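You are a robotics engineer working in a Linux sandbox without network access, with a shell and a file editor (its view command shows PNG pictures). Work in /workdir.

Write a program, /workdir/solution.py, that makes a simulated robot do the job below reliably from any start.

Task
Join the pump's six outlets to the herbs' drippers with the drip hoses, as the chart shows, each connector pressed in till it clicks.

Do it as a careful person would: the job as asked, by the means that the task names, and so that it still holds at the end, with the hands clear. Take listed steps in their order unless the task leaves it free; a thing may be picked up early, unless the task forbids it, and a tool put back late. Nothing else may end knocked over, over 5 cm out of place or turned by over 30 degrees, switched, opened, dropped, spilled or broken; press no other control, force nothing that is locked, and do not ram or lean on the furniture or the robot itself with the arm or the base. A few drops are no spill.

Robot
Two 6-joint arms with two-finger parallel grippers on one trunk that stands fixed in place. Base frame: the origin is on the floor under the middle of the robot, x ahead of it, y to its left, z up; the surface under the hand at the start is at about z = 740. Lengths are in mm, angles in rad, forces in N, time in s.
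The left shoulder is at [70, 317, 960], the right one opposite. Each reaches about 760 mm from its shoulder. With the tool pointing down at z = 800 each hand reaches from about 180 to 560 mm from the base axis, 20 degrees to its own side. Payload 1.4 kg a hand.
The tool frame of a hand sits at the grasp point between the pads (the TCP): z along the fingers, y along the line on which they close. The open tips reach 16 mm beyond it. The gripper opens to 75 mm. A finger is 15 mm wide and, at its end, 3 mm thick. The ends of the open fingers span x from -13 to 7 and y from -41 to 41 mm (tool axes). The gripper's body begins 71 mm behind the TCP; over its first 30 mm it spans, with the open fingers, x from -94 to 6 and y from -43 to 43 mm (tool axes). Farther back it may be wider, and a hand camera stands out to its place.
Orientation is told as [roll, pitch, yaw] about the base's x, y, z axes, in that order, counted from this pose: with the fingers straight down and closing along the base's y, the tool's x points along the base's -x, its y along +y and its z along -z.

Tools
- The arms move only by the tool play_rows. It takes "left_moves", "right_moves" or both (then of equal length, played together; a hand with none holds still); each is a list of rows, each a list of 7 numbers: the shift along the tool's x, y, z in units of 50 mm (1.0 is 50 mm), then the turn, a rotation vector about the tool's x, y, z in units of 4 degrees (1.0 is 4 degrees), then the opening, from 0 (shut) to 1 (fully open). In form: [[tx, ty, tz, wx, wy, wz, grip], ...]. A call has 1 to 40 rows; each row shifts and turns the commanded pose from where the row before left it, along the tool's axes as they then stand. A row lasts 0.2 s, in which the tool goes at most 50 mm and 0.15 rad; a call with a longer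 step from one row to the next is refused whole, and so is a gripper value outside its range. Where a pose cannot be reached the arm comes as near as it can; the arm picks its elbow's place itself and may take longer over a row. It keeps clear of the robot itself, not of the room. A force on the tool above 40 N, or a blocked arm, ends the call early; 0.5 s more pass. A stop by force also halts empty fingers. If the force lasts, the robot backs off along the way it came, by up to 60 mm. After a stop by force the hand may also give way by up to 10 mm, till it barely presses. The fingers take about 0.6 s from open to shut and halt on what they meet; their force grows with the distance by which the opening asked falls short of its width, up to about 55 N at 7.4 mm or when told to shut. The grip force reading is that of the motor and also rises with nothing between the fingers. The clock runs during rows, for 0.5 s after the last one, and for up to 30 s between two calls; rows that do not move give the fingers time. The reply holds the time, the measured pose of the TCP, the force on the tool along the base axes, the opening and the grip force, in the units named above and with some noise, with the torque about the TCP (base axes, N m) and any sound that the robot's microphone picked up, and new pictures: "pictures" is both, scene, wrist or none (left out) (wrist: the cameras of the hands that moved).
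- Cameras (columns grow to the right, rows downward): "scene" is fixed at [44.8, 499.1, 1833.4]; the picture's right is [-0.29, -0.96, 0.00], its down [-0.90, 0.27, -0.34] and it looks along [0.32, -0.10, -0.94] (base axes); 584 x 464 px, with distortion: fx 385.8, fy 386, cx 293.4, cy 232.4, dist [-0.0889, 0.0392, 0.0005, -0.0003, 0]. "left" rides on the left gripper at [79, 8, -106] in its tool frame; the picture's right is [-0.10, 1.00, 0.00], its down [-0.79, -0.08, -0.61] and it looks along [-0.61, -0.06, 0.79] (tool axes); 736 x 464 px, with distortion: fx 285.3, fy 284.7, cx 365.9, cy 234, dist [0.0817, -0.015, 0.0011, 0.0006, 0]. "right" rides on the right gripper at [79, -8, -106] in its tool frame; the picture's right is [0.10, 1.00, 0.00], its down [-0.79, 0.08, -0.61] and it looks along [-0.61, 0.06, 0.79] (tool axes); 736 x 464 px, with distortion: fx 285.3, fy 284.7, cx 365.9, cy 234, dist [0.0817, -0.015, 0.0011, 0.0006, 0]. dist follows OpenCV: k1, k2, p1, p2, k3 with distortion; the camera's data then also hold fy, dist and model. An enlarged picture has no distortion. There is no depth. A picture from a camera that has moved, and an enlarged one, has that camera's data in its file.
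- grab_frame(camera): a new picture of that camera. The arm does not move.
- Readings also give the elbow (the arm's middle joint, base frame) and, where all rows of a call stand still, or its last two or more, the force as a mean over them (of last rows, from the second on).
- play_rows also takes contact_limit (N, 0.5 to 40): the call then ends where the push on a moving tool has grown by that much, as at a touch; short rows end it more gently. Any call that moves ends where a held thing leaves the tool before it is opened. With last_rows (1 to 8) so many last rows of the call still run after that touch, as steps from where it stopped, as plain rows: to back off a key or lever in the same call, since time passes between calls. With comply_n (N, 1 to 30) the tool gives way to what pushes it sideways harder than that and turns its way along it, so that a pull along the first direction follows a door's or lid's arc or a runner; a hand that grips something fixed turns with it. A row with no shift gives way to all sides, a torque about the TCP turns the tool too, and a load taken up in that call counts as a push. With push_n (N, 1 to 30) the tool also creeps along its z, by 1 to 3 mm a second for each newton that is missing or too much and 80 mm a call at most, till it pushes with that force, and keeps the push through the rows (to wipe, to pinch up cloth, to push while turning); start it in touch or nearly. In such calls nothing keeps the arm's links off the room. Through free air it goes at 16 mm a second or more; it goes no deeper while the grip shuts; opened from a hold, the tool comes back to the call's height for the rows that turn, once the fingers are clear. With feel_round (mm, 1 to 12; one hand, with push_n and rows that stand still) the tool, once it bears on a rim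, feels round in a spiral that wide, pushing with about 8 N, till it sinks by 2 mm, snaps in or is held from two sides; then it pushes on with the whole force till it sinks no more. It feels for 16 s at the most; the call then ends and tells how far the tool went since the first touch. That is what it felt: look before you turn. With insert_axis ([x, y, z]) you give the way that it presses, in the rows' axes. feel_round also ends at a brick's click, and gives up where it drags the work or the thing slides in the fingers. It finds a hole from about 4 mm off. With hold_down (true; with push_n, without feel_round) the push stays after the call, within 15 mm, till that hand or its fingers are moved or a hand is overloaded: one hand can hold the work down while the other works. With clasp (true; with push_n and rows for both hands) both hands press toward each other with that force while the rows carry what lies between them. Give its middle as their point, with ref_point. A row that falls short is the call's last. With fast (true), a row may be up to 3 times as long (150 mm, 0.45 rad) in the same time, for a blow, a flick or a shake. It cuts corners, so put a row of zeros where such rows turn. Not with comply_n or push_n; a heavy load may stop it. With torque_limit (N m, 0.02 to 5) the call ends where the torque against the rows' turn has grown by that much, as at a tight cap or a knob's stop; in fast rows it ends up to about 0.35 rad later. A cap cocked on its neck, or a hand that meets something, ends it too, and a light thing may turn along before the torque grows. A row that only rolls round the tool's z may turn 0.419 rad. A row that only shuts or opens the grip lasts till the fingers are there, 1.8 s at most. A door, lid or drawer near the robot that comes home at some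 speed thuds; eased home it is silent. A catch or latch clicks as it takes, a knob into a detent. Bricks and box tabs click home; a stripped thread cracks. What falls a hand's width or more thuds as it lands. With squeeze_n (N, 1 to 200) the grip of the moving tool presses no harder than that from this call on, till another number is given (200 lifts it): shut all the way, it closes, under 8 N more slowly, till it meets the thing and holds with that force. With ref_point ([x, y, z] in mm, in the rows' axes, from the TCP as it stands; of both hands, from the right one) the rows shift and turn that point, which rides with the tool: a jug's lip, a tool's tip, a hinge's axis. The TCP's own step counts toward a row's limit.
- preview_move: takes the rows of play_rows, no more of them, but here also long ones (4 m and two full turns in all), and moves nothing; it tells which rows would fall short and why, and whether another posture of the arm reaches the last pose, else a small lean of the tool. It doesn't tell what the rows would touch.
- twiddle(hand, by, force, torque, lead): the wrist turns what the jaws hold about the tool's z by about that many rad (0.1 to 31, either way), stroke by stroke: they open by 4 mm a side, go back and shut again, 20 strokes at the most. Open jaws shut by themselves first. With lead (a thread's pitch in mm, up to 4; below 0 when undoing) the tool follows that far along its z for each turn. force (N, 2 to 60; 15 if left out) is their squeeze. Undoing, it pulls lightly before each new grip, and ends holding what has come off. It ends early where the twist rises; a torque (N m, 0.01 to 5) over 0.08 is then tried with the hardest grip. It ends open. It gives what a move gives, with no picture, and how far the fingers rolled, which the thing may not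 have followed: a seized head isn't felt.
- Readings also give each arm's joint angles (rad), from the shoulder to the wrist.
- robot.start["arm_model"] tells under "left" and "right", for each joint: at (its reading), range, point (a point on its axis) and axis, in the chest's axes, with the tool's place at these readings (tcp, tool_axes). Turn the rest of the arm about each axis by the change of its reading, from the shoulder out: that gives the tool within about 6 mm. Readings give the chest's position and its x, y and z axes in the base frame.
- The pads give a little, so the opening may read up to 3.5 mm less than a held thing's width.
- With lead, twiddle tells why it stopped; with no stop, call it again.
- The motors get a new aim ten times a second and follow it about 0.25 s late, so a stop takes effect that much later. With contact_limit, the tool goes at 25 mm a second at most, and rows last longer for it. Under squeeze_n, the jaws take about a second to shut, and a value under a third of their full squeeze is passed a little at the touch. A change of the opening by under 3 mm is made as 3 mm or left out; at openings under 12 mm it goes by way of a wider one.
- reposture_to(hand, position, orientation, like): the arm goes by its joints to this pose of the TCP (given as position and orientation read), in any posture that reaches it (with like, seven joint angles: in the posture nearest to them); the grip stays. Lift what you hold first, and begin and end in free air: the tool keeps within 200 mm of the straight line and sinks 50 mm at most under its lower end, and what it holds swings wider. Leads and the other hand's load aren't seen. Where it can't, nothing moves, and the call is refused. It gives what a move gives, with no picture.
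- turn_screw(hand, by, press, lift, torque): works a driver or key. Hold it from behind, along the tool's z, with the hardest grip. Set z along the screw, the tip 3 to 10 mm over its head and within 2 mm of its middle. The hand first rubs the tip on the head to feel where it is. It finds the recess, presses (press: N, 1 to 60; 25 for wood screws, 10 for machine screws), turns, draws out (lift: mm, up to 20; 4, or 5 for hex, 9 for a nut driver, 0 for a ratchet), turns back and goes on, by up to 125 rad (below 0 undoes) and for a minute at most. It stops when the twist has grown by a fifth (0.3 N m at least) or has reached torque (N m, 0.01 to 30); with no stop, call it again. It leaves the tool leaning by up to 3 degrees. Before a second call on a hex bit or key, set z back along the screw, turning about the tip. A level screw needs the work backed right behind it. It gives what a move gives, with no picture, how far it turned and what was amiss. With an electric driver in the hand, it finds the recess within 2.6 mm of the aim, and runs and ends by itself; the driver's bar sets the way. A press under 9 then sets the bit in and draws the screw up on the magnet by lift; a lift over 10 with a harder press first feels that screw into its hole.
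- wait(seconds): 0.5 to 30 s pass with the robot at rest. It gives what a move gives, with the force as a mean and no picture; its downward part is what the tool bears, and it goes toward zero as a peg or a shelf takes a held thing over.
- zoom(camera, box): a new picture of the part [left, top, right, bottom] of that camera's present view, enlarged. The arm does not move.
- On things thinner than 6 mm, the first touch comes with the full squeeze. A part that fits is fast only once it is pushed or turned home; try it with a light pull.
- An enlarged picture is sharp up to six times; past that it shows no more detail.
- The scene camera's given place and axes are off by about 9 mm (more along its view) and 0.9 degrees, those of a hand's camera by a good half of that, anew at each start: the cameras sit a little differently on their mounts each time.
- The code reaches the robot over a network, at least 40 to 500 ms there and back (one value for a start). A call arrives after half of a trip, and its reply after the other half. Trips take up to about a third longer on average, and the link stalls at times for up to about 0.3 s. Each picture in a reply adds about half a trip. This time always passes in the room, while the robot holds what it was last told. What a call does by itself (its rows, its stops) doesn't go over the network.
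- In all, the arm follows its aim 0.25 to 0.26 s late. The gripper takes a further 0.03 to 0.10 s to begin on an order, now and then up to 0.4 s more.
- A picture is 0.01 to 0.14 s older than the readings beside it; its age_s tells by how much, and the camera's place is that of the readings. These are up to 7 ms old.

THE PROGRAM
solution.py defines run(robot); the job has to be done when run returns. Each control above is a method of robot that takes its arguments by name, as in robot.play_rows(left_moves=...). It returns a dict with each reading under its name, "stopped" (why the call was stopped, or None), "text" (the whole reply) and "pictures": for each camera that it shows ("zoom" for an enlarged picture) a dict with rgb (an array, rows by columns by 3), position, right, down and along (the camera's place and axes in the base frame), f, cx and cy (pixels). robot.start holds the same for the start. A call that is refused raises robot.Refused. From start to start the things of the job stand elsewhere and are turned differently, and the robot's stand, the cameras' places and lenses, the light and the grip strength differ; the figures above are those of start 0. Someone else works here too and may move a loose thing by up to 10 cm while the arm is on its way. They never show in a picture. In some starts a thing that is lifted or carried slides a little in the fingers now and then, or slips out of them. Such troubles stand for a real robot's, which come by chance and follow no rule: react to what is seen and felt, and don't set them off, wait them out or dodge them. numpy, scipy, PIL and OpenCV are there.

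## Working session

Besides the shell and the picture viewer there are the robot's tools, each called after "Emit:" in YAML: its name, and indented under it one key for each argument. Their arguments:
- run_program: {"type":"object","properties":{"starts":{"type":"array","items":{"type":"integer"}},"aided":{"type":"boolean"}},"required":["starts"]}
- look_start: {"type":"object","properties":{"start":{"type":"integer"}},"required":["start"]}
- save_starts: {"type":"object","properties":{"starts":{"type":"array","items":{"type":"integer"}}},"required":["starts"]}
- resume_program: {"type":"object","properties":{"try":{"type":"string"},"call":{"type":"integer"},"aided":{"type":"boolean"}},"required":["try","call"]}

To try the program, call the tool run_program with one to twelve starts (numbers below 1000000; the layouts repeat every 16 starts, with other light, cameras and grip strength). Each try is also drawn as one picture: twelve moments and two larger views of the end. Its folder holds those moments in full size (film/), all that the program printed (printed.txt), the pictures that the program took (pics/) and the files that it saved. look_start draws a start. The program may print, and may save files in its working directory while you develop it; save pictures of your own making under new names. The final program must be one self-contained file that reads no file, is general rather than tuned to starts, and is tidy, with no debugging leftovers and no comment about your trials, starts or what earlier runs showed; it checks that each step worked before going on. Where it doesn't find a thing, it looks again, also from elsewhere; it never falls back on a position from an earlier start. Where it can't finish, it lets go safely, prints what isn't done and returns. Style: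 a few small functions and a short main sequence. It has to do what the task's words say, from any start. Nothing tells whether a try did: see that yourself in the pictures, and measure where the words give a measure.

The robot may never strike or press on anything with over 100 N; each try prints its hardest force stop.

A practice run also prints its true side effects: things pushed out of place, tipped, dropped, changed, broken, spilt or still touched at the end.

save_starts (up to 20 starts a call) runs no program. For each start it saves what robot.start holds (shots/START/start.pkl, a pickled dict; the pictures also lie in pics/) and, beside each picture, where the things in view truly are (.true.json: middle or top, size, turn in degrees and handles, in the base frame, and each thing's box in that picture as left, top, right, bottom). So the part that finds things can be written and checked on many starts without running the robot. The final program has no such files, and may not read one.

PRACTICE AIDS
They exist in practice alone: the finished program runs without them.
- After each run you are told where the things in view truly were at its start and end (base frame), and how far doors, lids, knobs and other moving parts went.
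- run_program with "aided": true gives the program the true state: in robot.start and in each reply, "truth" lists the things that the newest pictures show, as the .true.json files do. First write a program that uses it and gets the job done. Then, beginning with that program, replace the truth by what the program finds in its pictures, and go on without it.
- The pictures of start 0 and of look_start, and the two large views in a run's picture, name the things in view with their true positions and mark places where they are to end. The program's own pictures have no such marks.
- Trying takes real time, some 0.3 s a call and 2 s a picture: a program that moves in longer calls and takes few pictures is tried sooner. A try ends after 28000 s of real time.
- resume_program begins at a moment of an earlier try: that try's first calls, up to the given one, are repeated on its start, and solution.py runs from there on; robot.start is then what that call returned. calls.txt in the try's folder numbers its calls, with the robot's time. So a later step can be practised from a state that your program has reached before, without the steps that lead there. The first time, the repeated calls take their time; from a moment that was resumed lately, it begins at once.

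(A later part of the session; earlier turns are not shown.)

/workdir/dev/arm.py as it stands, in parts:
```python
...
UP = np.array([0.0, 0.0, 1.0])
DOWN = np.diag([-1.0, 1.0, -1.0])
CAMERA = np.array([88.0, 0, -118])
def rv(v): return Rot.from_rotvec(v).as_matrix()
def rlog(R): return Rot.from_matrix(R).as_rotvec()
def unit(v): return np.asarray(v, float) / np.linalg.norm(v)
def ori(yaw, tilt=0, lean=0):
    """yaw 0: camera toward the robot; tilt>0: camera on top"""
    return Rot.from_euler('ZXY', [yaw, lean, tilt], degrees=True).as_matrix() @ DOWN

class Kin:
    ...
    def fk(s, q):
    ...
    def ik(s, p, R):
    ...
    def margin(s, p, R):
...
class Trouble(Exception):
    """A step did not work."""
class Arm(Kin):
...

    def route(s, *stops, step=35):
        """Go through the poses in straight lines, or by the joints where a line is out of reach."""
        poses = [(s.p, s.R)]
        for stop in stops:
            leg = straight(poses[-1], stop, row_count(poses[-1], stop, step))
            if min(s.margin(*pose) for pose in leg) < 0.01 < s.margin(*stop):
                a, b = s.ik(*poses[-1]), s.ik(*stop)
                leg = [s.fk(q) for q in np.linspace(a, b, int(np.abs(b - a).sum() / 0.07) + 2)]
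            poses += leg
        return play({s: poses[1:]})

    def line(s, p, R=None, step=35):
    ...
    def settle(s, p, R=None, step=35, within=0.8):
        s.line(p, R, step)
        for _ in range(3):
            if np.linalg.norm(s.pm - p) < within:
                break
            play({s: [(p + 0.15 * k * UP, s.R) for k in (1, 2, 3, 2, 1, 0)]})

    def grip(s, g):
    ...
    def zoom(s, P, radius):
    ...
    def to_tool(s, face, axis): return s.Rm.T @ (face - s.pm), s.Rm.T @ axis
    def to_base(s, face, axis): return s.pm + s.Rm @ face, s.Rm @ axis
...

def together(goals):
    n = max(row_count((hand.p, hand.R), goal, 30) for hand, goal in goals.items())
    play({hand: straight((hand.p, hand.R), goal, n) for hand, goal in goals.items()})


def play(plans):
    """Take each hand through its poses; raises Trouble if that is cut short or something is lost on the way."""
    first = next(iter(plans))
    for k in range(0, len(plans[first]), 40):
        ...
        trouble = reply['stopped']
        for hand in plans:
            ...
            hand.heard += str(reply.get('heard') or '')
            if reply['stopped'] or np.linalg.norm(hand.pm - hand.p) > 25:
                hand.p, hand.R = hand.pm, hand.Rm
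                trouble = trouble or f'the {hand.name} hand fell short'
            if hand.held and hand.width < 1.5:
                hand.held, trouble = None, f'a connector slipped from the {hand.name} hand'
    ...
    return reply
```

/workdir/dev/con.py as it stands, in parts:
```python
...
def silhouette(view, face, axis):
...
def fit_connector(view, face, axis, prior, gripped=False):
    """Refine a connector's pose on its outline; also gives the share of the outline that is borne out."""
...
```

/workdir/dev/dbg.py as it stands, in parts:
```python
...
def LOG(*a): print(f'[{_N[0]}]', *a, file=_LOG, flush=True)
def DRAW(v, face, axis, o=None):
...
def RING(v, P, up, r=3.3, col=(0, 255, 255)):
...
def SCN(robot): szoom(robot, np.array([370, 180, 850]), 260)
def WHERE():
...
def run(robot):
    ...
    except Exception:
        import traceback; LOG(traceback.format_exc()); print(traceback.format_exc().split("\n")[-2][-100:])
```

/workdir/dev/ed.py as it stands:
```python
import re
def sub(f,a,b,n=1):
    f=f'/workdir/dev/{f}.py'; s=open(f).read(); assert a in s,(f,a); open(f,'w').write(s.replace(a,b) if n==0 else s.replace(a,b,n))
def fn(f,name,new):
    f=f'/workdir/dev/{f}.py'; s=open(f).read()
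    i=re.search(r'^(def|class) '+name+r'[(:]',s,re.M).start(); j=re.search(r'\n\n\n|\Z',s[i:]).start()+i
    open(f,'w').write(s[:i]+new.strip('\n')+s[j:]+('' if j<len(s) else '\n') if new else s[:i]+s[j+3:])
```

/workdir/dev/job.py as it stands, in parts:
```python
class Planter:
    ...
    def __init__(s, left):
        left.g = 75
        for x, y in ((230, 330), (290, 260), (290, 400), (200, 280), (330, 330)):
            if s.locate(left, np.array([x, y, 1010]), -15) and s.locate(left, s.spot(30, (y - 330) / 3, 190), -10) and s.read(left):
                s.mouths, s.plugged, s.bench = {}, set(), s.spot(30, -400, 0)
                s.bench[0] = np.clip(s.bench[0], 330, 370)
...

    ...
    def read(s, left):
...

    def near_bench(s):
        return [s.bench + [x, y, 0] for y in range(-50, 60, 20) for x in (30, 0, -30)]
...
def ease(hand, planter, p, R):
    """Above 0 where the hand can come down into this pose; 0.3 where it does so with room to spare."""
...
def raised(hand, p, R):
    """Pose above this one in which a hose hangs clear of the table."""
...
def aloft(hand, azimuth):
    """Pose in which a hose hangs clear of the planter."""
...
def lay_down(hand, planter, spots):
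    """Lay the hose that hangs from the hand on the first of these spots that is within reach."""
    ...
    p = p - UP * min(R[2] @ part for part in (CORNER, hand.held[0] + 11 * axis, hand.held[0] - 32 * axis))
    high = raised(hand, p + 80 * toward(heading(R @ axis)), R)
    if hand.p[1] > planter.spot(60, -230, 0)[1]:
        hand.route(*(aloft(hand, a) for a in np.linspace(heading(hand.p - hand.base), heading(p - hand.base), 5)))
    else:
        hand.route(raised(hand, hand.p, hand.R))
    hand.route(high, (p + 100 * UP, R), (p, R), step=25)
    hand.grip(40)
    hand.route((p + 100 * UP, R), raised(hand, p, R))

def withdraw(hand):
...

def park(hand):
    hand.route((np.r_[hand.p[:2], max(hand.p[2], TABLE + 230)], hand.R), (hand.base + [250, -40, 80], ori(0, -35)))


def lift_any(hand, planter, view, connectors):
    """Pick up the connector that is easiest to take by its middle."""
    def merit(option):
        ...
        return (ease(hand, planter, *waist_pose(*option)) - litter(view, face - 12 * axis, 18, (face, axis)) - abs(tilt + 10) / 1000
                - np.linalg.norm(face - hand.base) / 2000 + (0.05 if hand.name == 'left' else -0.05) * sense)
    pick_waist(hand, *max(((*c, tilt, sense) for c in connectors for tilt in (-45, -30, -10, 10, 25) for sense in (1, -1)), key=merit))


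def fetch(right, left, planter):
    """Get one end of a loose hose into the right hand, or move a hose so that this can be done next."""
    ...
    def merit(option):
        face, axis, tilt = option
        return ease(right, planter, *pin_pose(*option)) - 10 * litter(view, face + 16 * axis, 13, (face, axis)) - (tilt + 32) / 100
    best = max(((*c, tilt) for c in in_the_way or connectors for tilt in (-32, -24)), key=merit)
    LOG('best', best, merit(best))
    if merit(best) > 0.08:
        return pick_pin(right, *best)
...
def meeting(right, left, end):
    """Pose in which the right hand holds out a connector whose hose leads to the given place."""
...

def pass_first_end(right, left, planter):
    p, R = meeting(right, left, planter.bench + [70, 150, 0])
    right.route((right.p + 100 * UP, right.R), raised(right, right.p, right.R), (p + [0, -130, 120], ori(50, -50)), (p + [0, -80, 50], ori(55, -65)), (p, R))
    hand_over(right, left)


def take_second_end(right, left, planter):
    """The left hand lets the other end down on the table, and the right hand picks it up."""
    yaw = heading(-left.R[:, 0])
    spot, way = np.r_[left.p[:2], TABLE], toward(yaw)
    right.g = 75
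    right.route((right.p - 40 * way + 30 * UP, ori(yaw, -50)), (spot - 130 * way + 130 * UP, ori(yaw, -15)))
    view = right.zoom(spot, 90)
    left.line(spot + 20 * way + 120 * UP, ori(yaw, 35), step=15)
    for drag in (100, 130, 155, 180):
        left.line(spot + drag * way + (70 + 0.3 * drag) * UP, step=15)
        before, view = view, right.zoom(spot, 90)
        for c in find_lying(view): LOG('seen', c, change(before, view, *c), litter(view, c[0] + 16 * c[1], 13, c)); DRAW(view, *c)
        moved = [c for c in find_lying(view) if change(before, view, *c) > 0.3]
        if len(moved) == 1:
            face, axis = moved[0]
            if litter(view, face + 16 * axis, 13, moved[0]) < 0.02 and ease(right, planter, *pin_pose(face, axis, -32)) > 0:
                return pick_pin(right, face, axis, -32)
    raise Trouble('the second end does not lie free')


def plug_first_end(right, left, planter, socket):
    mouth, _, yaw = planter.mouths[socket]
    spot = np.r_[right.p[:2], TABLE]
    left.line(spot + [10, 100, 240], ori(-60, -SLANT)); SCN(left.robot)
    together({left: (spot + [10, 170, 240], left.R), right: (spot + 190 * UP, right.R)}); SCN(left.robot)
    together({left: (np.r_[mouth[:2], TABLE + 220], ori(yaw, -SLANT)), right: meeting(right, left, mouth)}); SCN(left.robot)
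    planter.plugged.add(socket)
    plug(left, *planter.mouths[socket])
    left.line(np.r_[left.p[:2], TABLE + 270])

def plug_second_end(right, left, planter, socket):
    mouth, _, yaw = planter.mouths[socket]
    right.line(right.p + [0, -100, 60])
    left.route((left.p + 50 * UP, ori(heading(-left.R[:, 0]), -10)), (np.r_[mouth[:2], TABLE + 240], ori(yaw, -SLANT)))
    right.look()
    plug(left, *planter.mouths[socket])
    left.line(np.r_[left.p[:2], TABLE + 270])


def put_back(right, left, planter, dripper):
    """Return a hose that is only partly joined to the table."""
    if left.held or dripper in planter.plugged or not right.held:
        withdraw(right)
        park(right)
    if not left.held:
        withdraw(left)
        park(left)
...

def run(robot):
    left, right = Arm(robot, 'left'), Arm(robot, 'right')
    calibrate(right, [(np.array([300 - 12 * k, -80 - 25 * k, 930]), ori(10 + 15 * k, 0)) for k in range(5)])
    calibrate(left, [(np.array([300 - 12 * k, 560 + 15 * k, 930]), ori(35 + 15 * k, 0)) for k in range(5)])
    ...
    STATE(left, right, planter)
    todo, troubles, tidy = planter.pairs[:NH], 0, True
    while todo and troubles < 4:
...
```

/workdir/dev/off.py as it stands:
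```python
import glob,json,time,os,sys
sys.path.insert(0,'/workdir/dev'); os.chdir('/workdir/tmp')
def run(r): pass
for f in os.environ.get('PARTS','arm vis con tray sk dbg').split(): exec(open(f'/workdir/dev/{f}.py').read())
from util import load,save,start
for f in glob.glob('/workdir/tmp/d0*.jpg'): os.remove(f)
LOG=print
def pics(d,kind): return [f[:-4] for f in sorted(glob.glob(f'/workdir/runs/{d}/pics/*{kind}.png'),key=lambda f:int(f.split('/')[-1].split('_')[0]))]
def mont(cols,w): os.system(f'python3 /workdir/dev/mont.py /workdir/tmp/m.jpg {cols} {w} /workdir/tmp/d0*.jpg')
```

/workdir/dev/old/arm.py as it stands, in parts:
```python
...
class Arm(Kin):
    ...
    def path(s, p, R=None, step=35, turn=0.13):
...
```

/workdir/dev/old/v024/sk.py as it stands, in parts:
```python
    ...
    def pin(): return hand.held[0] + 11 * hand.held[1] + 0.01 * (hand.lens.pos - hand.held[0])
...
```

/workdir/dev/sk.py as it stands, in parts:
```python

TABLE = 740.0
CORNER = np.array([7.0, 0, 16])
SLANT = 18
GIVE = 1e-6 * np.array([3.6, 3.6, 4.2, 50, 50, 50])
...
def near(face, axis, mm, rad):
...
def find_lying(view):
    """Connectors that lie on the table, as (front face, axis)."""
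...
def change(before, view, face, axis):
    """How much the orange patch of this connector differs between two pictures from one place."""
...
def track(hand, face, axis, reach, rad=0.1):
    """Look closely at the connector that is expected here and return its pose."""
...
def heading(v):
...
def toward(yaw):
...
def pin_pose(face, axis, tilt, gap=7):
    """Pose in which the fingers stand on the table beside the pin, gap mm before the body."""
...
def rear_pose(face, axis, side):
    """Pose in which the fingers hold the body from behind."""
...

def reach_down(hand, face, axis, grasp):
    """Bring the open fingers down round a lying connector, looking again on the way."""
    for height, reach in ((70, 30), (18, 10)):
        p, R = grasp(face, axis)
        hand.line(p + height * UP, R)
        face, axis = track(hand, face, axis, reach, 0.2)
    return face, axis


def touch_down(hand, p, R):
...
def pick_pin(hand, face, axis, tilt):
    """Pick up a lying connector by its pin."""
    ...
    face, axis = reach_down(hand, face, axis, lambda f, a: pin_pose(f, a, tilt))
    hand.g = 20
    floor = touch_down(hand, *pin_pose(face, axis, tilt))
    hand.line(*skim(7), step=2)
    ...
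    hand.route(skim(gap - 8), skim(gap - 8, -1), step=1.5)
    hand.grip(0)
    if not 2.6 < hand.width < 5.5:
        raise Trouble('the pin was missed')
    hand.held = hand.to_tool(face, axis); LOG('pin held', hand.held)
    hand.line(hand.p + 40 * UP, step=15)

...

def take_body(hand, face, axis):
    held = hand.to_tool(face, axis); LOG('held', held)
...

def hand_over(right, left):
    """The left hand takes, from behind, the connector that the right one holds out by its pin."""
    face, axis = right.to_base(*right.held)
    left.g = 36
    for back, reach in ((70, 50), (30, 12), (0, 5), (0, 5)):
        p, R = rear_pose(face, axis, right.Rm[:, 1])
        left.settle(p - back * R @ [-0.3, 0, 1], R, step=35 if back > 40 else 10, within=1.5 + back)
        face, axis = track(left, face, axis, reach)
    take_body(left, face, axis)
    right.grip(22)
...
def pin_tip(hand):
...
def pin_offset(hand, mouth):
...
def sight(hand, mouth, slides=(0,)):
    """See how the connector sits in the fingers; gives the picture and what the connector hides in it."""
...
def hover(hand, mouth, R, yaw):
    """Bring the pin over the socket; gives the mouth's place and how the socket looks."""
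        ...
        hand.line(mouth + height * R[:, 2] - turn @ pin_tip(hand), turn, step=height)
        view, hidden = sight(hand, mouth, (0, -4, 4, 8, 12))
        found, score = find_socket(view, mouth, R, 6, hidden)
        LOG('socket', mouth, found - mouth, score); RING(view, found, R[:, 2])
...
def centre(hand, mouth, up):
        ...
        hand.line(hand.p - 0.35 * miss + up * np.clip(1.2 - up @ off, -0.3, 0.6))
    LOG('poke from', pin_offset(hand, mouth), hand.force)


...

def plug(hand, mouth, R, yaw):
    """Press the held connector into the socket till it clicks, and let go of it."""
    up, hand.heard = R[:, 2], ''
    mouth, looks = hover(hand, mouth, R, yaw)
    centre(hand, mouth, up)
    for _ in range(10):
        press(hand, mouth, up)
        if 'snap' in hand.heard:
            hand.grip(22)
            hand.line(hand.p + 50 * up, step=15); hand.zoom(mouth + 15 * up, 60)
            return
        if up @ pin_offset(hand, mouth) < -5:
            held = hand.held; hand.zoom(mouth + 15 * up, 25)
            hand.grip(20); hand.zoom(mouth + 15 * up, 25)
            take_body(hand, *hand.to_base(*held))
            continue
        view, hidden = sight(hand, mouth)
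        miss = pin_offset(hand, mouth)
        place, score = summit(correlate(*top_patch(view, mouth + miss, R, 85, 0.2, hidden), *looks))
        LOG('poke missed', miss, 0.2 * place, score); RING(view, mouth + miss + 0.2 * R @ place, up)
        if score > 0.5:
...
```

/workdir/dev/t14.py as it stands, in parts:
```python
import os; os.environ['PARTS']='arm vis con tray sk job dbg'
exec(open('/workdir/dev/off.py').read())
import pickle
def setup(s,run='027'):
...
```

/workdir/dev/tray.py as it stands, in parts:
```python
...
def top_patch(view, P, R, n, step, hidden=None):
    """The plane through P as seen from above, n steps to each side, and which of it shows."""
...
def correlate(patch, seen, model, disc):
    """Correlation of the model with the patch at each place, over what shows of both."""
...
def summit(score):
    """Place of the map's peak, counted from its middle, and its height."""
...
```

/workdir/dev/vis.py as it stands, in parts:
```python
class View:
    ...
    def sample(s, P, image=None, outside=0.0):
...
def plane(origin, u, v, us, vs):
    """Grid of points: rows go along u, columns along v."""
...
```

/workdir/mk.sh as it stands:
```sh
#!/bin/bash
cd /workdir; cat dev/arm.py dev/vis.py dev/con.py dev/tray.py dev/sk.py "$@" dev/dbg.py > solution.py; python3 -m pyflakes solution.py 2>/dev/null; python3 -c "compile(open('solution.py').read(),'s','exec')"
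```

```bash
cd /workdir; mkdir -p dev/old/v27; cp dev/{arm,sk,job,con,tray}.py dev/old/v27/; cat > tmp/e.py <<'E'
import sys; sys.path.insert(0,'/workdir/dev')
from ed import *
sub('arm','''        for stop in stops:
            leg''','''        for stop in stops:
            stop = s.within_reach(*stop)
            leg''')
sub('arm','''    def route(s,''','''    def within_reach(s, p, R):
        """This pose, with the fingers pitched outward as far as it takes to reach it."""
        if s.margin(p, R) > 0.01:
            return p, R
        turns = (rv(pitch * unit(np.cross(p - s.base, UP))) @ R for pitch in np.arange(0, 1.2, 0.03))
        return p, max(turns, key=lambda R: min(s.margin(p, R), 0.05))

    def route(s,''')
sub('arm','''        for _ in range(3):
            if np.linalg.norm(s.pm - p) < within:
                break
            play({s: [(p + 0.15 * k * UP, s.R) for k in (1, 2, 3, 2, 1, 0)]})''','''        for gain in (0, 0.5, 0.5):
            if np.linalg.norm(s.pm - p) < within:
                break
            play({s: [(s.p + gain * (p - s.pm) + 0.15 * k * UP, s.R) for k in (1, 2, 3, 2, 1, 0)]})

    def rise(s, height, step=35):
        s.line(np.r_[s.p[:2], max(s.p[2], TABLE + height)], step=step)

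    def clasp(s, face, axis, part):
        """Shut the fingers on this part of a connector."""
        held = s.to_tool(face, axis); LOG('clasp', part, held)
        s.grip(0)
        if not GIRTH[part][0] < s.width < GIRTH[part][1]:
            raise Trouble(f'the {s.name} hand missed the {part} of a connector')
        s.held, s.part = held, part''')
sub('arm','''CAMERA = np.array([88.0, 0, -118])
''','''CAMERA = np.array([88.0, 0, -118])
TABLE = 740.0
GIRTH = {'pin': (2.4, 5.5), 'rear': (10, 15), 'waist': (1, 17)}
''')
sub('sk','TABLE = 740.0\n','')
sub('arm','''s.held, s.heard = np.zeros(3), 1.0, None, \'\'''','''s.held, s.part, s.heard = np.zeros(3), 1.0, None, None, \'\'''')
sub('arm','''def together(goals):
''','''def together(goals):
    goals = {hand: hand.within_reach(*goal) for hand, goal in goals.items()}
''')
sub('arm','''            if reply['stopped'] or np.linalg.norm(hand.pm - hand.p) > 25:
                hand.p, hand.R = hand.pm, hand.Rm
                trouble = trouble or f'the {hand.name} hand fell short'
            if hand.held and hand.width < 1.5:''','''            if reply['stopped'] or f'{hand.name} hand out of reach' in reply['text']:
                if np.linalg.norm(hand.pm - hand.p) > 15:
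                    trouble = trouble or f'the {hand.name} hand fell short'
                hand.p, hand.R = hand.pm, hand.Rm
            if hand.held and hand.width < GIRTH[hand.part][0]:''')

fn('sk','reach_down','''
def reach_down(hand, face, axis, grasp):
    """Bring the open fingers down round a lying connector, looking again on the way."""
    for height, reach in ((70, 35), (18, 10)):
        p, R = grasp(face, axis)
        hand.line(p + height * UP, R)
        face, axis = track(hand, face, axis, reach, 0.2)
    return face, axis
''')
sub('sk','''    hand.g = 20
    floor''','''    if axis[2] < -0.35:
        raise Trouble('a connector does not lie flat')
    hand.g = 20
    floor''')
sub('sk','''    hand.grip(0)
    if not 2.6 < hand.width < 5.5:
        raise Trouble('the pin was missed')
    hand.held = hand.to_tool(face, axis); LOG('pin held', hand.held)
''','''    hand.clasp(face, axis, 'pin')
''')
sub('sk','''    hand.grip(0)
    hand.held = hand.to_tool(face, axis)
''','''    hand.clasp(face, axis, 'waist')
''')
fn('sk','take_body','''
def take_rear(hand, face, axis, side):
    """Take the body of a connector from behind, looking again on the way."""
    hand.g = 36
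    for back, reach in ((70, 50), (30, 12), (0, 5), (0, 5)):
        p, R = rear_pose(face, axis, side)
        hand.settle(p - back * R @ [-0.3, 0, 1], R, step=35 if back > 40 else 10, within=1.5 + back)
        face, axis = track(hand, face, axis, reach)
    hand.clasp(face, axis, 'rear')
''')
fn('sk','hand_over','''
def hand_over(right, left):
    """The left hand takes the connector that the right one holds out by its pin."""
    face, axis = right.to_base(*right.held)
    take_rear(left, face, axis, right.Rm[:, 1])
    right.grip(22)
    away = right.p + 25 * axis - 15 * right.R[:, 2]
    right.route((away, right.R), (away - 50 * right.R[:, 2], right.R), step=20)
''')
fn('sk','sight','''
def look_at_pin(hand, mouth):
    face, axis = hand.to_base(*hand.held)
    return hand.zoom((face - 10 * axis + mouth) / 2, 13 + 0.4 * np.linalg.norm(face - 10 * axis - mouth))


def pin_shows(hand, view):
    face, axis = hand.to_base(*hand.held)
    across = unit(np.cross(view.pos - face, axis))
    return view.sample(plane(face + 2.2 * np.cross(axis, across), axis, across, (7, 7.5, 8), (-0.7, 0, 0.7)), view.orange).mean() > 0.6


def refit(hand, view, slides=(0,)):
    """Note how the connector sits in the fingers; gives what it hides in the picture."""
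    face, axis = hand.to_base(*hand.held)
    face, axis, score = max((fit_connector(view, face + d * axis, axis, near(face + d * axis, axis, 2, 0.02), True) for d in slides), key=lambda fit: fit[2])
    LOG('held', hand.to_tool(face, axis), score); DRAW(view, face, axis)
    if score > 0.25:
        hand.held = hand.to_tool(face, axis)
    return cv2.dilate(silhouette(view, *hand.to_base(*hand.held)), np.ones((7, 7)))
''')
sub('sk','''        view, hidden = sight(hand, mouth, (0, -4, 4, 8, 12))
''','''        view = look_at_pin(hand, mouth)
        hidden = refit(hand, view, (0, -4, 4, 8, 12))
''')
sub('sk','''    LOG('poke from', pin_offset(hand, mouth), hand.force)''','''    LOG('poke from', pin_offset(hand, mouth), hand.force)
    return miss''')
fn('sk','press','''
class Push:
    """A push on the held connector that keeps its pin on a straight line although the joints give."""

    def __init__(s, hand, up):
        s.hand, s.up, s.q = hand, up, hand.ik(hand.p, hand.R)
        s.rest, s.stroke, s.load = hand.force @ up + 1, 0, 0
        s.give = GIVE * [(s.height(s.q + dq) - s.height(s.q)) / 1e-4 for dq in 1e-4 * np.eye(6)]

    def height(s, q):
        p, R = s.hand.fk(q)
        return s.up @ (p + R @ pin_tip(s.hand))

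    def sag(s, load):
        return s.height(s.q) - s.height(s.q - load * s.give)

    def go(s, stroke, load):
        p, R = s.hand.fk(s.q - load * s.give)
        s.hand.line(p + s.up * (s.sag(load) - stroke), R, step=3)
        s.stroke, s.load = stroke, max(0, s.hand.force @ s.up - s.rest)

    def clicks(s, limit):
        """Push on up to this load; tells whether the click was heard."""
        for _ in range(16):
            if 'snap' not in s.hand.heard and s.load < limit:
                s.go(s.stroke + 2.5, s.load + np.clip(s.load - 3, -s.load, 2))
        LOG('poke to', limit, round(s.stroke, 1), s.hand.force, s.hand.heard)
        return 'snap' in s.hand.heard

    def relax(s):
        s.go(s.stroke - 0.6 * s.sag(s.load), 0)
        LOG('poke rest', round(s.stroke, 1), s.hand.force)


def seat(hand, push):
    """Press a pin that is in its hole home; a new grip lets the connector right itself."""
    for limit in (20, 24, 30):
        clicked = push.clicks(limit)
        push.relax()
        face, axis = hand.to_base(*hand.held)
        hand.grip(21)
        if clicked:
            return face, axis
        hand.clasp(face, axis, 'rear')
        push = Push(hand, push.up)
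    raise Trouble('a connector did not click')
''')
fn('sk','plug','''
def plug(hand, mouth, R, yaw):
    """Press the held connector into the socket till it clicks, and let go of it; gives its pose."""
    up, hand.heard = R[:, 2], ''
    mouth, looks = hover(hand, mouth, R, yaw)
    for _ in range(8):
        start = centre(hand, mouth, up)
        push = Push(hand, up)
        if push.clicks(8) or not pin_shows(hand, view := look_at_pin(hand, mouth)):
            return seat(hand, push)
        hidden = refit(hand, view)
        off = pin_offset(hand, mouth)
        place, score = summit(correlate(*top_patch(view, mouth + off, R, 85, 0.2, hidden), *looks))
        LOG('poke missed', start, off, 0.2 * place, score); RING(view, mouth + off + 0.2 * R @ place, up)
        if score > 0.5:
            mouth = mouth + 0.75 * (start + 0.2 * R @ place) + up * (up @ off + push.load / 4)
        push.relax()
        hand.line(hand.p + 5 * up, step=2)
    raise Trouble('a pin did not find its hole')
''')

fn('job','raised','')
fn('job','aloft','''
def hoist(hand, planter, goal):
    """Lift a hanging hose off the table, or clear of the planter, on the way to the goal."""
    if hand.p[1] < planter.spot(60, -230, 0)[1]:
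        return hand.rise(330)
    hand.rise(240)
    hand.route(*((hand.base + 350 * toward(a) + 380 * UP, ori(a, -85)) for a in np.linspace(heading(hand.p - hand.base), heading(goal - hand.base), 5)))
''')
sub('job','''    high = raised(hand, p + 80 * toward(heading(R @ axis)), R)
    if hand.p[1] > planter.spot(60, -230, 0)[1]:
        hand.route(*(aloft(hand, a) for a in np.linspace(heading(hand.p - hand.base), heading(p - hand.base), 5)))
    else:
        hand.route(raised(hand, hand.p, hand.R))
    hand.route(high, (p + 100 * UP, R), (p, R), step=25)
    hand.grip(40)
    hand.route((p + 100 * UP, R), raised(hand, p, R))''','''    hoist(hand, planter, p)
    hand.route((above(p + 80 * toward(heading(R @ axis)), 330), R), (p + 100 * UP, R), (p, R), step=25)
    hand.grip(40)
    hand.route((p + 100 * UP, R), (above(p, 300), R))''')
sub('arm','''def ori(''','''def above(P, height): return np.r_[P[:2], TABLE + height]
def ori(''')
fn('job','park','''
def park(hand):
    azimuth = 45 if hand.name == 'left' else -10
    hand.route((above(hand.p, max(hand.p[2] - TABLE, 280)), hand.R), (above(hand.base + 270 * toward(azimuth), 320), ori(azimuth, -35)))
''')
sub('job','def fetch(right, left, planter):','def fetch(right, left, planter, shuffle):')
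sub('job','''(tilt + 32) / 100
''','''(tilt + 32) / 100 + chance(0.05)
''')
sub('job','if merit(best) > 0.08:','if merit(best) > 0.1 and not shuffle:')
sub('job','''* sense)
''','''* sense + chance(0.03))
''')
sub('arm','''def ori(''','''def chance(size): return np.random.uniform(0, size)
def ori(''')
fn('job','pass_first_end','''
def pass_first_end(right, left, planter):
    p, R = meeting(right, left, planter.bench + [70, 150, 0])
    right.rise(140)
    hoist(right, planter, p)
    right.route((p + [0, -130, 120], ori(50, -50)), (p + [0, -80, 50], ori(55, -65)), (p, R))
    hand_over(right, left)


def landing(right, left, planter, view):
    """Poses in which the left hand lets the hose's free end down on a clear part of the table and drags it flat."""
    def poses(spot, yaw):
        return [(above(spot + drag * toward(yaw), height), ori(yaw, 35)) for drag, height in ((0, 195), (20, 120), (120, 105), (145, 115), (170, 125))]
    def merit(option):
        spot, yaw = option
        end = above(spot + 53 * toward(yaw - 50), 7)
        room = min(min(left.margin(*pose), planter.room(*pose) / 100 - 0.2) for pose in poses(spot, yaw))
        return (3 * min(room, ease(right, planter, *pin_pose(end, -toward(yaw + 20), -32)) - 0.2, 0.1)
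                - litter(view, end, 60) - abs(yaw - 45) / 800 + chance(0.02))
    best = max(((planter.bench + [x, y, 0], yaw) for x in range(-75, 50, 25) for y in range(-75, 100, 25) for yaw in (35, 45, 55, 65)), key=merit)
    LOG('landing', best, merit(best))
    return poses(*best)
''')
fn('job','take_second_end','''
def take_second_end(right, left, planter):
    """The left hand lets the other end down on the table, and the right hand picks it up."""
    right.g = 0
    right.line(above(planter.bench - 175 * toward(75), 230), ori(75, -35))
    before = right.zoom(planter.bench + [20, 20, 0], 130)
    poses = landing(right, left, planter, before)
    if left.R[:, 2] @ UP > -0.9 and left.p[1] < planter.spot(60, -190, 0)[1]:
        left.route(*poses[:2], step=15)
    else:
        hoist(left, planter, poses[0][0])
        left.route((above(poses[0][0], 330), ori(0, -30)), *poses[:2], step=15)
    for pose in poses[2:]:
        left.line(*pose, step=15)
        view = right.zoom(planter.bench + [20, 20, 0], 130)
        connectors = find_lying(view)
        for c in connectors: LOG('seen', c, change(before, view, *c), litter(view, c[0] + 16 * c[1], 13, c)); DRAW(view, *c)
        new = [c for c in connectors if change(before, view, *c) > 0.5]
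        if len(new) != 1:
            continue
        face, axis = new[0]
        alone = sum(np.linalg.norm(c[0] - face) < 40 for c in connectors) == 1 and (face - left.p)[:2] @ axis[:2] > 65
        if alone and litter(view, face + 16 * axis, 13, new[0]) < 0.03 and ease(right, planter, *pin_pose(face, axis, -32)) > 0:
            pick_pin(right, face, axis, -32)
            left.line(above(face + [10, 100, 0], 240), ori(-60, -SLANT))
            return together({left: (left.p + [0, 70, 0], left.R), right: (above(right.p, 190), right.R)})
    raise Trouble('the second end does not lie free')
''')
fn('job','plug_first_end','''
def plug_in(left, planter, socket):
    planter.plugged[socket] = *plug(left, *planter.mouths[socket]), left.R[:, 1]
    left.line(left.p + 50 * UP, step=15); left.zoom(planter.mouths[socket][0] + 15 * UP, 60)
    left.rise(270)


def plug_first_end(right, left, planter, socket):
    mouth, _, yaw = planter.mouths[socket]
    together({left: (above(mouth, 220), ori(yaw, -SLANT)), right: meeting(right, left, mouth)}); SCN(left.robot)
    plug_in(left, planter, socket)
''')
fn('job','plug_second_end','''
def plug_second_end(right, left, planter, socket):
    mouth, _, yaw = planter.mouths[socket]
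    park(right)
    left.route((left.p + 50 * UP, ori(heading(-left.R[:, 0]), -10)), (above(mouth, 240), ori(yaw, -SLANT))); SCN(left.robot)
    plug_in(left, planter, socket)


def unplug(left, planter, socket):
    face, axis, side = planter.plugged[socket]
    p, R = rear_pose(face, axis, side)
    left.line(above(p - 100 * R[:, 2], 270), R)
    take_rear(left, face, axis, side)
    del planter.plugged[socket]
    left.line(left.p + 30 * UP, step=5)
''')
fn('job','put_back','''
def recover(right, left, planter, tethered, afresh):
    """Move the empty hands clear; to start the hose afresh, let go of it too."""
    for hand in (right, left):
        if not hand.held or afresh and (tethered or hand is right and left.held):
            withdraw(hand)
            park(hand)
    for hand in (right, left):
        if hand.held and (afresh or hand.part == 'waist'):
            lay_down(hand, planter, planter.near_bench())
''')
fn('job','join','''
def advance(right, left, planter, outlet, dripper, failures):
    """Take the next step toward joining the outlet and the dripper."""
    if dripper not in planter.plugged:
        if left.held and right.held:
            plug_first_end(right, left, planter, dripper)
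        elif left.held:
            take_second_end(right, left, planter)
        elif right.held:
            pass_first_end(right, left, planter)
        else:
            fetch(right, left, planter, shuffle=failures % 3 == 2)
    elif left.held:
        plug_second_end(right, left, planter, outlet)
    elif right.held:
        hand_over(right, left)
    else:
        unplug(left, planter, dripper)


def join(right, left, planter, outlet, dripper):
    failures = 0
    for _ in range(STEPS):
        try:
            if failures:
                recover(right, left, planter, dripper in planter.plugged, afresh=failures % 3 == 0)
            advance(right, left, planter, outlet, dripper, failures)
            failures = 0
        except Trouble as trouble:
            LOG('TROUBLE', trouble, WHERE()); SCN(left.robot)
            failures += 1
        if outlet in planter.plugged:
            park(left); SCN(left.robot); LOG('JOINED', outlet, dripper)
            return
    raise Trouble('too many steps')
''')
s=open('/workdir/dev/job.py').read()
s=s[:s.index('    todo, troubles')]+'''    for pair in planter.pairs:
        join(right, left, planter, *pair)
STEPS = 16
'''
s=s.replace("s.mouths, s.plugged, s.bench = {}, set(),","s.mouths, s.plugged, s.bench = {}, {},")
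s=s.replace("((230, 330), (290, 260), (290, 400), (200, 280), (330, 330))","((230, 330), (290, 260), (230, 400), (215, 270), (300, 370))")
open('/workdir/dev/job.py','w').write(s)
E
python3 tmp/e.py && ./mk.sh dev/job.py; python3 --version
cat > dev/t16.py <<'E'
__name__='x'
exec(open('/workdir/dev/t14.py').read())
L,R,pl=setup(9)
litter=lambda *a:0
for o in ((235,240),(235,390),(375,240),(375,390),(320,290)):
  for yaw in(-10,10):
    pl.origin=np.r_[o,740.]; pl.flat=rv(np.radians(yaw)*UP); pl.bench=pl.spot(30,-400,0); pl.bench[0]=np.clip(pl.bench[0],330,370)
    t=time.time(); print(o,yaw,pl.bench,end=' '); P=landing(R,L,pl,None); print('   ',np.round([L.margin(*p) for p in P],2),np.round([pl.room(*p) for p in P]),round(time.time()-t,1), round(R.margin(above(pl.bench - 175 * toward(75), 230), ori(75, -35)),2))
E
python3 dev/t16.py
```

```text
Python 3.13.15
(235, 240) -10 [ 330.   -159.13  740.  ] landing (array([ 255.  , -209.13,  740.  ]), 45) -0.31118131589909176
    [0.16 0.32 0.37 0.28 0.17] [113.  96.  14.   9.  19.] 0.1 0.18
(235, 240) 10 [ 334.   -148.71  740.  ] landing (array([ 259.  , -198.71,  740.  ]), 45) 0.31780948393128794
    [0.24 0.34 0.37 0.28 0.17] [128. 117.  60.  45.  31.] 0.1 0.21
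(235, 390) -10 [330.    -9.13 740.  ] landing (array([255.  , -84.13, 740.  ]), 45) -0.08929989670912664
    [0.45 0.54 0.47 0.37 0.27] [137. 121.  39.  19.  17.] 0.1 0.61
(235, 390) 10 [334.     1.29 740.  ] landing (array([259.  , -48.71, 740.  ]), 45) 0.300832336323668
    [0.44 0.63 0.45 0.35 0.25] [128. 117.  60.  45.  31.] 0.1 0.64
(375, 240) -10 [ 335.08 -159.13  740.  ] landing (array([ 260.08, -234.13,  740.  ]), 55) 0.03396623514648928
    [0.03 0.07 0.31 0.37 0.43] [157. 138.  48.  26.  21.] 0.1 0.19
(375, 240) 10 [ 370.   -148.71  740.  ] landing (array([ 295.  , -223.71,  740.  ]), 55) 0.1552739062773497
    [0.05 0.15 0.38 0.45 0.38] [185. 110.  39.  25.  31.] 0.1 0.26
(375, 390) -10 [335.08  -9.13 740.  ] landing (array([260.08, -84.13, 740.  ]), 45) 0.06559270692029875
    [0.44 0.55 0.45 0.35 0.25] [161. 132.  62.  42.  22.] 0.1 0.61
(375, 390) 10 [370.     1.29 740.  ] landing (array([295.  , -73.71, 740.  ]), 45) 0.2781810743604468
    [0.33 0.53 0.31 0.21 0.09] [177. 124.  66.  52.  38.] 0.1 0.64
(320, 290) -10 [ 330.   -109.13  740.  ] landing (array([ 280.  , -184.13,  740.  ]), 45) -0.020903844540751514
    [0.18 0.4  0.28 0.17 0.01] [148. 121.  49.  29.  19.] 0.1 0.31
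(320, 290) 10 [370.   -98.71 740.  ] landing (array([ 345.  , -173.71,  740.  ]), 55) 0.046892401805124696
    [0.02 0.31 0.3  0.21 0.09] [142. 128.  58.  40.  22.] 0.1 0.39
```

```bash
cd /workdir; cat > tmp/e.py <<'E'
import sys; sys.path.insert(0,'/workdir/dev')
from ed import *
sub('job','''    right.g = 0
    right.line(above(planter.bench - 175 * toward(75), 230), ori(75, -35))
    before = right.zoom(planter.bench + [20, 20, 0], 130)''','''    right.g, middle = 0, planter.bench + [0, -45, 0]
    right.line(above(middle - 175 * toward(68), 230), ori(68, -35))
    before = right.zoom(middle, 130)''')
sub('job','right.zoom(planter.bench + [20, 20, 0], 130)','right.zoom(middle, 130)')
sub('job','''    if left.R[:, 2] @ UP > -0.9 and left.p[1] < planter.spot(60, -190, 0)[1]:
        left.route(*poses[:2], step=15)
    else:
        hoist(left, planter, poses[0][0])
        left.route((above(poses[0][0], 330), ori(0, -30)), *poses[:2], step=15)
''','''    if left.p[2] < TABLE + 165 or not planter.right_of(left.p):
        hoist(left, planter, poses[0][0])
        left.line(above(poses[0][0], 300), ori(0, -30))
    left.route(*poses[:2], step=15)
''')
sub('job','if hand.p[1] < planter.spot(60, -230, 0)[1]:','if planter.right_of(hand.p):')
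sub('job','''    def near_bench''','''    def right_of(s, P):
        return (P - s.origin) @ s.flat[:, 1] < -250

    def near_bench''')
sub('dbg','''        import traceback; LOG(''','''        import traceback; LOG(''')
sub('dbg','''def run(robot):
    try''','''def run(robot):
    np.random.seed(1)
    try''')
E
python3 tmp/e.py && ./mk.sh dev/job.py
```

```text
(no output)
```

Emit:
run_program:
  starts: [1,3,6,9,10,12]
  aided: true

```text
start 1: the program ran to its end; ended at 1449 s after 934 calls; force stops 1, the hardest at 41 N; side effects: dp hose2 a is still touched; dp hose2 is still touched; picture: runs/028_start1/film.png
truly, at the start (base frame, mm): drip hose middle [499.0, -119.0, 744.0]; hose connector middle [406.0, -120.0, 748.0], turned 54.0 degrees; hose connector middle [408.0, -95.0, 747.0], turned 74.0 degrees; drip hose middle [387.0, 600.0, 742.0]; hose connector middle [377.0, 695.0, 747.0], turned -9.0 degrees; hose connector middle [417.0, 691.0, 747.0], turned 176.0 degrees; drip hose middle [476.0, 627.0, 742.0]; hose connector middle [455.0, 720.0, 747.0], turned -1.0 degrees; hose connector middle [495.0, 721.0, 747.0], turned -177.0 degrees; drip hose middle [570.0, 619.0, 742.0]; hose connector middle [540.0, 709.0, 747.0], turned 4.0 degrees; hose connector middle [580.0, 714.0, 747.0], turned -171.0 degrees; drip hose middle [520.0, -33.0, 742.0]; hose connector middle [425.0, -45.0, 747.0], turned 83.0 degrees; hose connector middle [429.0, -5.0, 747.0], turned -93.0 degrees; drip hose middle [440.0, -155.0, 743.0]
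truly, at the end (base frame, mm): drip hose middle [375.0, 88.0, 854.0]; hose connector middle [377.0, 152.0, 833.0], turned -30.0 degrees; hose connector middle [293.0, 70.0, 808.0], turned -18.0 degrees; drip hose middle [436.0, -49.0, 859.0]; hose connector middle [392.0, -110.0, 956.0], turned 135.0 degrees; hose connector middle [442.0, -29.0, 749.0], turned 163.0 degrees; drip hose middle [476.0, 627.0, 742.0]; hose connector middle [455.0, 720.0, 747.0], turned -1.0 degrees; hose connector middle [495.0, 721.0, 747.0], turned -177.0 degrees; drip hose middle [570.0, 619.0, 742.0]; hose connector middle [540.0, 709.0, 747.0], turned 4.0 degrees; hose connector middle [580.0, 714.0, 747.0], turned -171.0 degrees; drip hose middle [390.0, 216.0, 838.0]; hose connector middle [395.0, 283.0, 833.0], turned -53.0 degrees; hose connector middle [310.0, 189.0, 807.0], turned -24.0 degrees; drip hose middle [372.0, 185.0, 842.0]
<run_path>.Trouble: too many steps

start 3: the program ran to its end; ended at 528 s after 346 calls; force stops 1, the hardest at 49 N; side effects: dp hose1 a is still touched; dp hose1 b is still touched; dp hose1 is still touched; picture: runs/028_start3/film.png
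truly, at the start (base frame, mm): drip hose middle [426.0, -112.0, 742.0]; hose connector middle [342.0, -157.0, 747.0], turned 104.0 degrees; hose connector middle [331.0, -118.0, 747.0], turned -72.0 degrees; drip hose middle [427.0, 619.0, 744.0]; hose connector middle [386.0, 705.0, 747.0], turned 11.0 degrees; hose connector middle [424.0, 715.0, 747.0], turned 15.0 degrees; drip hose middle [482.0, 613.0, 742.0]; hose connector middle [460.0, 706.0, 747.0], turned -2.0 degrees; hose connector middle [500.0, 706.0, 747.0], turned -177.0 degrees; drip hose middle [556.0, 624.0, 742.0]; hose connector middle [534.0, 716.0, 747.0], turned -1.0 degrees; hose connector middle [574.0, 717.0, 747.0], turned -176.0 degrees; drip hose middle [547.0, 64.0, 745.0]; hose connector middle [475.0, 3.0, 747.0], turned -60.0 degrees; hose connector middle [454.0, 37.0, 747.0], turned 123.0 degrees; drip hose middle [590.0, -178.0, 742.0]
truly, at the end (base frame, mm): drip hose middle [473.0, 363.0, 900.0]; hose connector middle [412.0, 449.0, 845.0], turned 54.0 degrees; hose connector middle [481.0, 231.0, 920.0], turned 39.0 degrees; drip hose middle [427.0, 619.0, 744.0]; hose connector middle [386.0, 705.0, 747.0], turned 11.0 degrees; hose connector middle [424.0, 715.0, 747.0], turned 15.0 degrees; drip hose middle [482.0, 613.0, 742.0]; hose connector middle [460.0, 706.0, 747.0], turned -2.0 degrees; hose connector middle [500.0, 706.0, 747.0], turned -177.0 degrees; drip hose middle [556.0, 624.0, 742.0]; hose connector middle [534.0, 716.0, 747.0], turned -1.0 degrees; hose connector middle [574.0, 717.0, 747.0], turned -176.0 degrees; drip hose middle [545.0, 63.0, 745.0]; hose connector middle [468.0, 10.0, 747.0], turned 115.0 degrees; hose connector middle [454.0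, 38.0, 747.0], turned 123.0 degrees; drip hose middle [590.0, -178.0, 742.0]
<run_path>.Trouble: too many steps

start 6: the program ran to its end; ended at 568 s after 316 calls; force stops 3, the hardest at 48 N; side effects: dp hose5 a is still touched; dp hose5 b is still touched; dp hose5 is still touched; picture: runs/028_start6/film.png
truly, at the start (base frame, mm): drip hose middle [323.0, -15.0, 742.0]; hose connector middle [240.0, -62.0, 747.0], turned 105.0 degrees; hose connector middle [228.0, -24.0, 747.0], turned -70.0 degrees; drip hose middle [303.0, 720.0, 742.0]; hose connector middle [278.0, 812.0, 747.0], turned 1.0 degrees; hose connector middle [318.0, 814.0, 747.0], turned -174.0 degrees; drip hose middle [382.0, 723.0, 743.0]; hose connector middle [358.0, 815.0, 747.0], turned -1.0 degrees; hose connector middle [398.0, 817.0, 747.0], turned -168.0 degrees; drip hose middle [436.0, 726.0, 743.0]; hose connector middle [442.0, 821.0, 747.0], turned 163.0 degrees; hose connector middle [480.0, 810.0, 747.0], turned 168.0 degrees; drip hose middle [460.0, 132.0, 742.0]; hose connector middle [379.0, 82.0, 747.0], turned 107.0 degrees; hose connector middle [365.0, 120.0, 747.0], turned -68.0 degrees; drip hose middle [412.0, -69.0, 742.0]
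truly, at the end (base frame, mm): drip hose middle [323.0, -8.0, 743.0]; hose connector middle [243.0, -59.0, 747.0], turned 75.0 degrees; hose connector middle [229.0, -24.0, 747.0], turned -30.0 degrees; drip hose middle [303.0, 720.0, 742.0]; hose connector middle [278.0, 812.0, 747.0], turned 1.0 degrees; hose connector middle [318.0, 814.0, 747.0], turned -174.0 degrees; drip hose middle [382.0, 723.0, 743.0]; hose connector middle [358.0, 815.0, 747.0], turned -1.0 degrees; hose connector middle [398.0, 817.0, 747.0], turned -168.0 degrees; drip hose middle [436.0, 726.0, 743.0]; hose connector middle [442.0, 821.0, 747.0], turned 163.0 degrees; hose connector middle [480.0, 810.0, 747.0], turned 168.0 degrees; drip hose middle [363.0, 471.0, 909.0]; hose connector middle [324.0, 554.0, 843.0], turned 65.0 degrees; hose connector middle [369.0, 355.0, 945.0], turned -25.0 degrees; drip hose middle [577.0, 37.0, 745.0]
<run_path>.Trouble: too many steps

start 9: the program ran to its end; ended at 2393 s after 1435 calls; force stops 0; side effects: dp hose4 b is still touched; dp hose4 is still touched; picture: runs/028_start9/film.png
truly, at the start (base frame, mm): drip hose middle [402.0, -16.0, 742.0]; hose connector middle [308.0, -35.0, 747.0], turned 87.0 degrees; hose connector middle [308.0, 5.0, 747.0], turned -88.0 degrees; drip hose middle [289.0, 717.0, 742.0]; hose connector middle [265.0, 809.0, 747.0], turned 0.0 degrees; hose connector middle [305.0, 811.0, 747.0], turned -175.0 degrees; drip hose middle [351.0, 725.0, 742.0]; hose connector middle [340.0, 820.0, 747.0], turned -8.0 degrees; hose connector middle [380.0, 816.0, 747.0], turned 177.0 degrees; drip hose middle [448.0, 715.0, 742.0]; hose connector middle [430.0, 809.0, 747.0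], turned -3.0 degrees; hose connector middle [470.0, 808.0, 747.0], turned -179.0 degrees; drip hose middle [456.0, 39.0, 742.0]; hose connector middle [363.0, 61.0, 747.0], turned 63.0 degrees; hose connector middle [380.0, 97.0, 747.0], turned -113.0 degrees; drip hose middle [319.0, -90.0, 742.0]
truly, at the end (base frame, mm): drip hose middle [335.0, 364.0, 861.0]; hose connector middle [325.0, 430.0, 833.0], turned -22.0 degrees; hose connector middle [260.0, 333.0, 807.0], turned -11.0 degrees; drip hose middle [313.0, 460.0, 840.0]; hose connector middle [248.0, 492.0, 808.0], turned 139.0 degrees; hose connector middle [320.0, 496.0, 833.0], turned -34.0 degrees; drip hose middle [341.0, 272.0, 845.0]; hose connector middle [263.0, 292.0, 807.0], turned 96.0 degrees; hose connector middle [334.0, 299.0, 833.0], turned -25.0 degrees; drip hose middle [397.0, 30.0, 794.0]; hose connector middle [399.0, -56.0, 750.0], turned 120.0 degrees; hose connector middle [395.0, 38.0, 855.0], turned 113.0 degrees; drip hose middle [298.0, 368.0, 885.0]; hose connector middle [329.0, 365.0, 834.0], turned -10.0 degrees; hose connector middle [254.0, 412.0, 807.0], turned -104.0 degrees; drip hose middle [322.0, 498.0, 836.0]
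<run_path>.Trouble: too many steps

start 10: the program ran to its end; ended at 784 s after 592 calls; force stops 0; side effects: dp hose6 a is still touched; dp hose6 b is still touched; dp hose6 is still touched; picture: runs/028_start10/film.png
truly, at the start (base frame, mm): drip hose middle [367.0, -82.0, 745.0]; hose connector middle [276.0, -115.0, 747.0], turned 93.0 degrees; hose connector middle [273.0, -75.0, 747.0], turned 95.0 degrees; drip hose middle [356.0, 638.0, 742.0]; hose connector middle [320.0, 727.0, 747.0], turned 8.0 degrees; hose connector middle [360.0, 734.0, 747.0], turned -167.0 degrees; drip hose middle [430.0, 661.0, 742.0]; hose connector middle [405.0, 753.0, 747.0], turned 1.0 degrees; hose connector middle [445.0, 755.0, 747.0], turned -174.0 degrees; drip hose middle [507.0, 677.0, 742.0]; hose connector middle [487.0, 771.0, 747.0], turned -2.0 degrees; hose connector middle [527.0, 771.0, 747.0], turned -177.0 degrees; drip hose middle [410.0, -57.0, 743.0]; hose connector middle [322.0, -18.0, 747.0], turned 50.0 degrees; hose connector middle [346.0, 14.0, 747.0], turned -125.0 degrees; drip hose middle [469.0, -134.0, 743.0]
truly, at the end (base frame, mm): drip hose middle [388.0, 390.0, 836.0]; hose connector middle [316.0, 351.0, 808.0], turned 173.0 degrees; hose connector middle [389.0, 454.0, 833.0], turned -38.0 degrees; drip hose middle [356.0, 638.0, 742.0]; hose connector middle [320.0, 727.0, 747.0], turned 8.0 degrees; hose connector middle [360.0, 734.0, 747.0], turned -167.0 degrees; drip hose middle [430.0, 661.0, 742.0]; hose connector middle [405.0, 753.0, 747.0], turned 1.0 degrees; hose connector middle [445.0, 755.0, 747.0], turned -174.0 degrees; drip hose middle [507.0, 677.0, 742.0]; hose connector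 middle [487.0, 771.0, 747.0], turned -2.0 degrees; hose connector middle [527.0, 771.0, 747.0], turned -177.0 degrees; drip hose middle [386.0, 358.0, 848.0]; hose connector middle [316.0, 391.0, 807.0], turned 126.0 degrees; hose connector middle [388.0, 389.0, 834.0], turned -26.0 degrees; drip hose middle [382.0, 253.0, 889.0]
<run_path>.Trouble: too many steps

start 12: the program ran to its end; ended at 821 s after 620 calls; force stops 2, the hardest at 49 N; side effects: dp hose1 b is still touched; picture: runs/028_start12/film.png
truly, at the start (base frame, mm): drip hose middle [502.0, -115.0, 742.0]; hose connector middle [408.0, -135.0, 747.0], turned 88.0 degrees; hose connector middle [408.0, -95.0, 747.0], turned -88.0 degrees; drip hose middle [388.0, 601.0, 742.0]; hose connector middle [377.0, 696.0, 747.0], turned -8.0 degrees; hose connector middle [417.0, 692.0, 747.0], turned 177.0 degrees; drip hose middle [467.0, 625.0, 742.0]; hose connector middle [458.0, 720.0, 747.0], turned -9.0 degrees; hose connector middle [498.0, 715.0, 747.0], turned 176.0 degrees; drip hose middle [548.0, 613.0, 742.0]; hose connector middle [528.0, 706.0, 747.0], turned -2.0 degrees; hose connector middle [568.0, 706.0, 747.0], turned -178.0 degrees; drip hose middle [545.0, 17.0, 742.0]; hose connector middle [452.0, -6.0, 747.0], turned 90.0 degrees; hose connector middle [451.0, 34.0, 747.0], turned -86.0 degrees; drip hose middle [502.0, -183.0, 742.0]
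truly, at the end (base frame, mm): drip hose middle [361.0, -203.0, 760.0]; hose connector middle [432.0, -290.0, 747.0], turned -162.0 degrees; hose connector middle [380.0, -181.0, 787.0], turned 141.0 degrees; drip hose middle [388.0, 601.0, 742.0]; hose connector middle [377.0, 696.0, 747.0], turned -8.0 degrees; hose connector middle [417.0, 692.0, 747.0], turned 177.0 degrees; drip hose middle [467.0, 625.0, 742.0]; hose connector middle [458.0, 720.0, 747.0], turned -9.0 degrees; hose connector middle [498.0, 715.0, 747.0], turned 176.0 degrees; drip hose middle [548.0, 613.0, 742.0]; hose connector middle [528.0, 706.0, 747.0], turned -2.0 degrees; hose connector middle [568.0, 706.0, 747.0], turned -178.0 degrees; drip hose middle [413.0, 390.0, 855.0]; hose connector middle [400.0, 454.0, 834.0], turned -29.0 degrees; hose connector middle [334.0, 346.0, 808.0], turned -21.0 degrees; drip hose middle [544.0, -121.0, 744.0]
<run_path>.Trouble: too many steps
```

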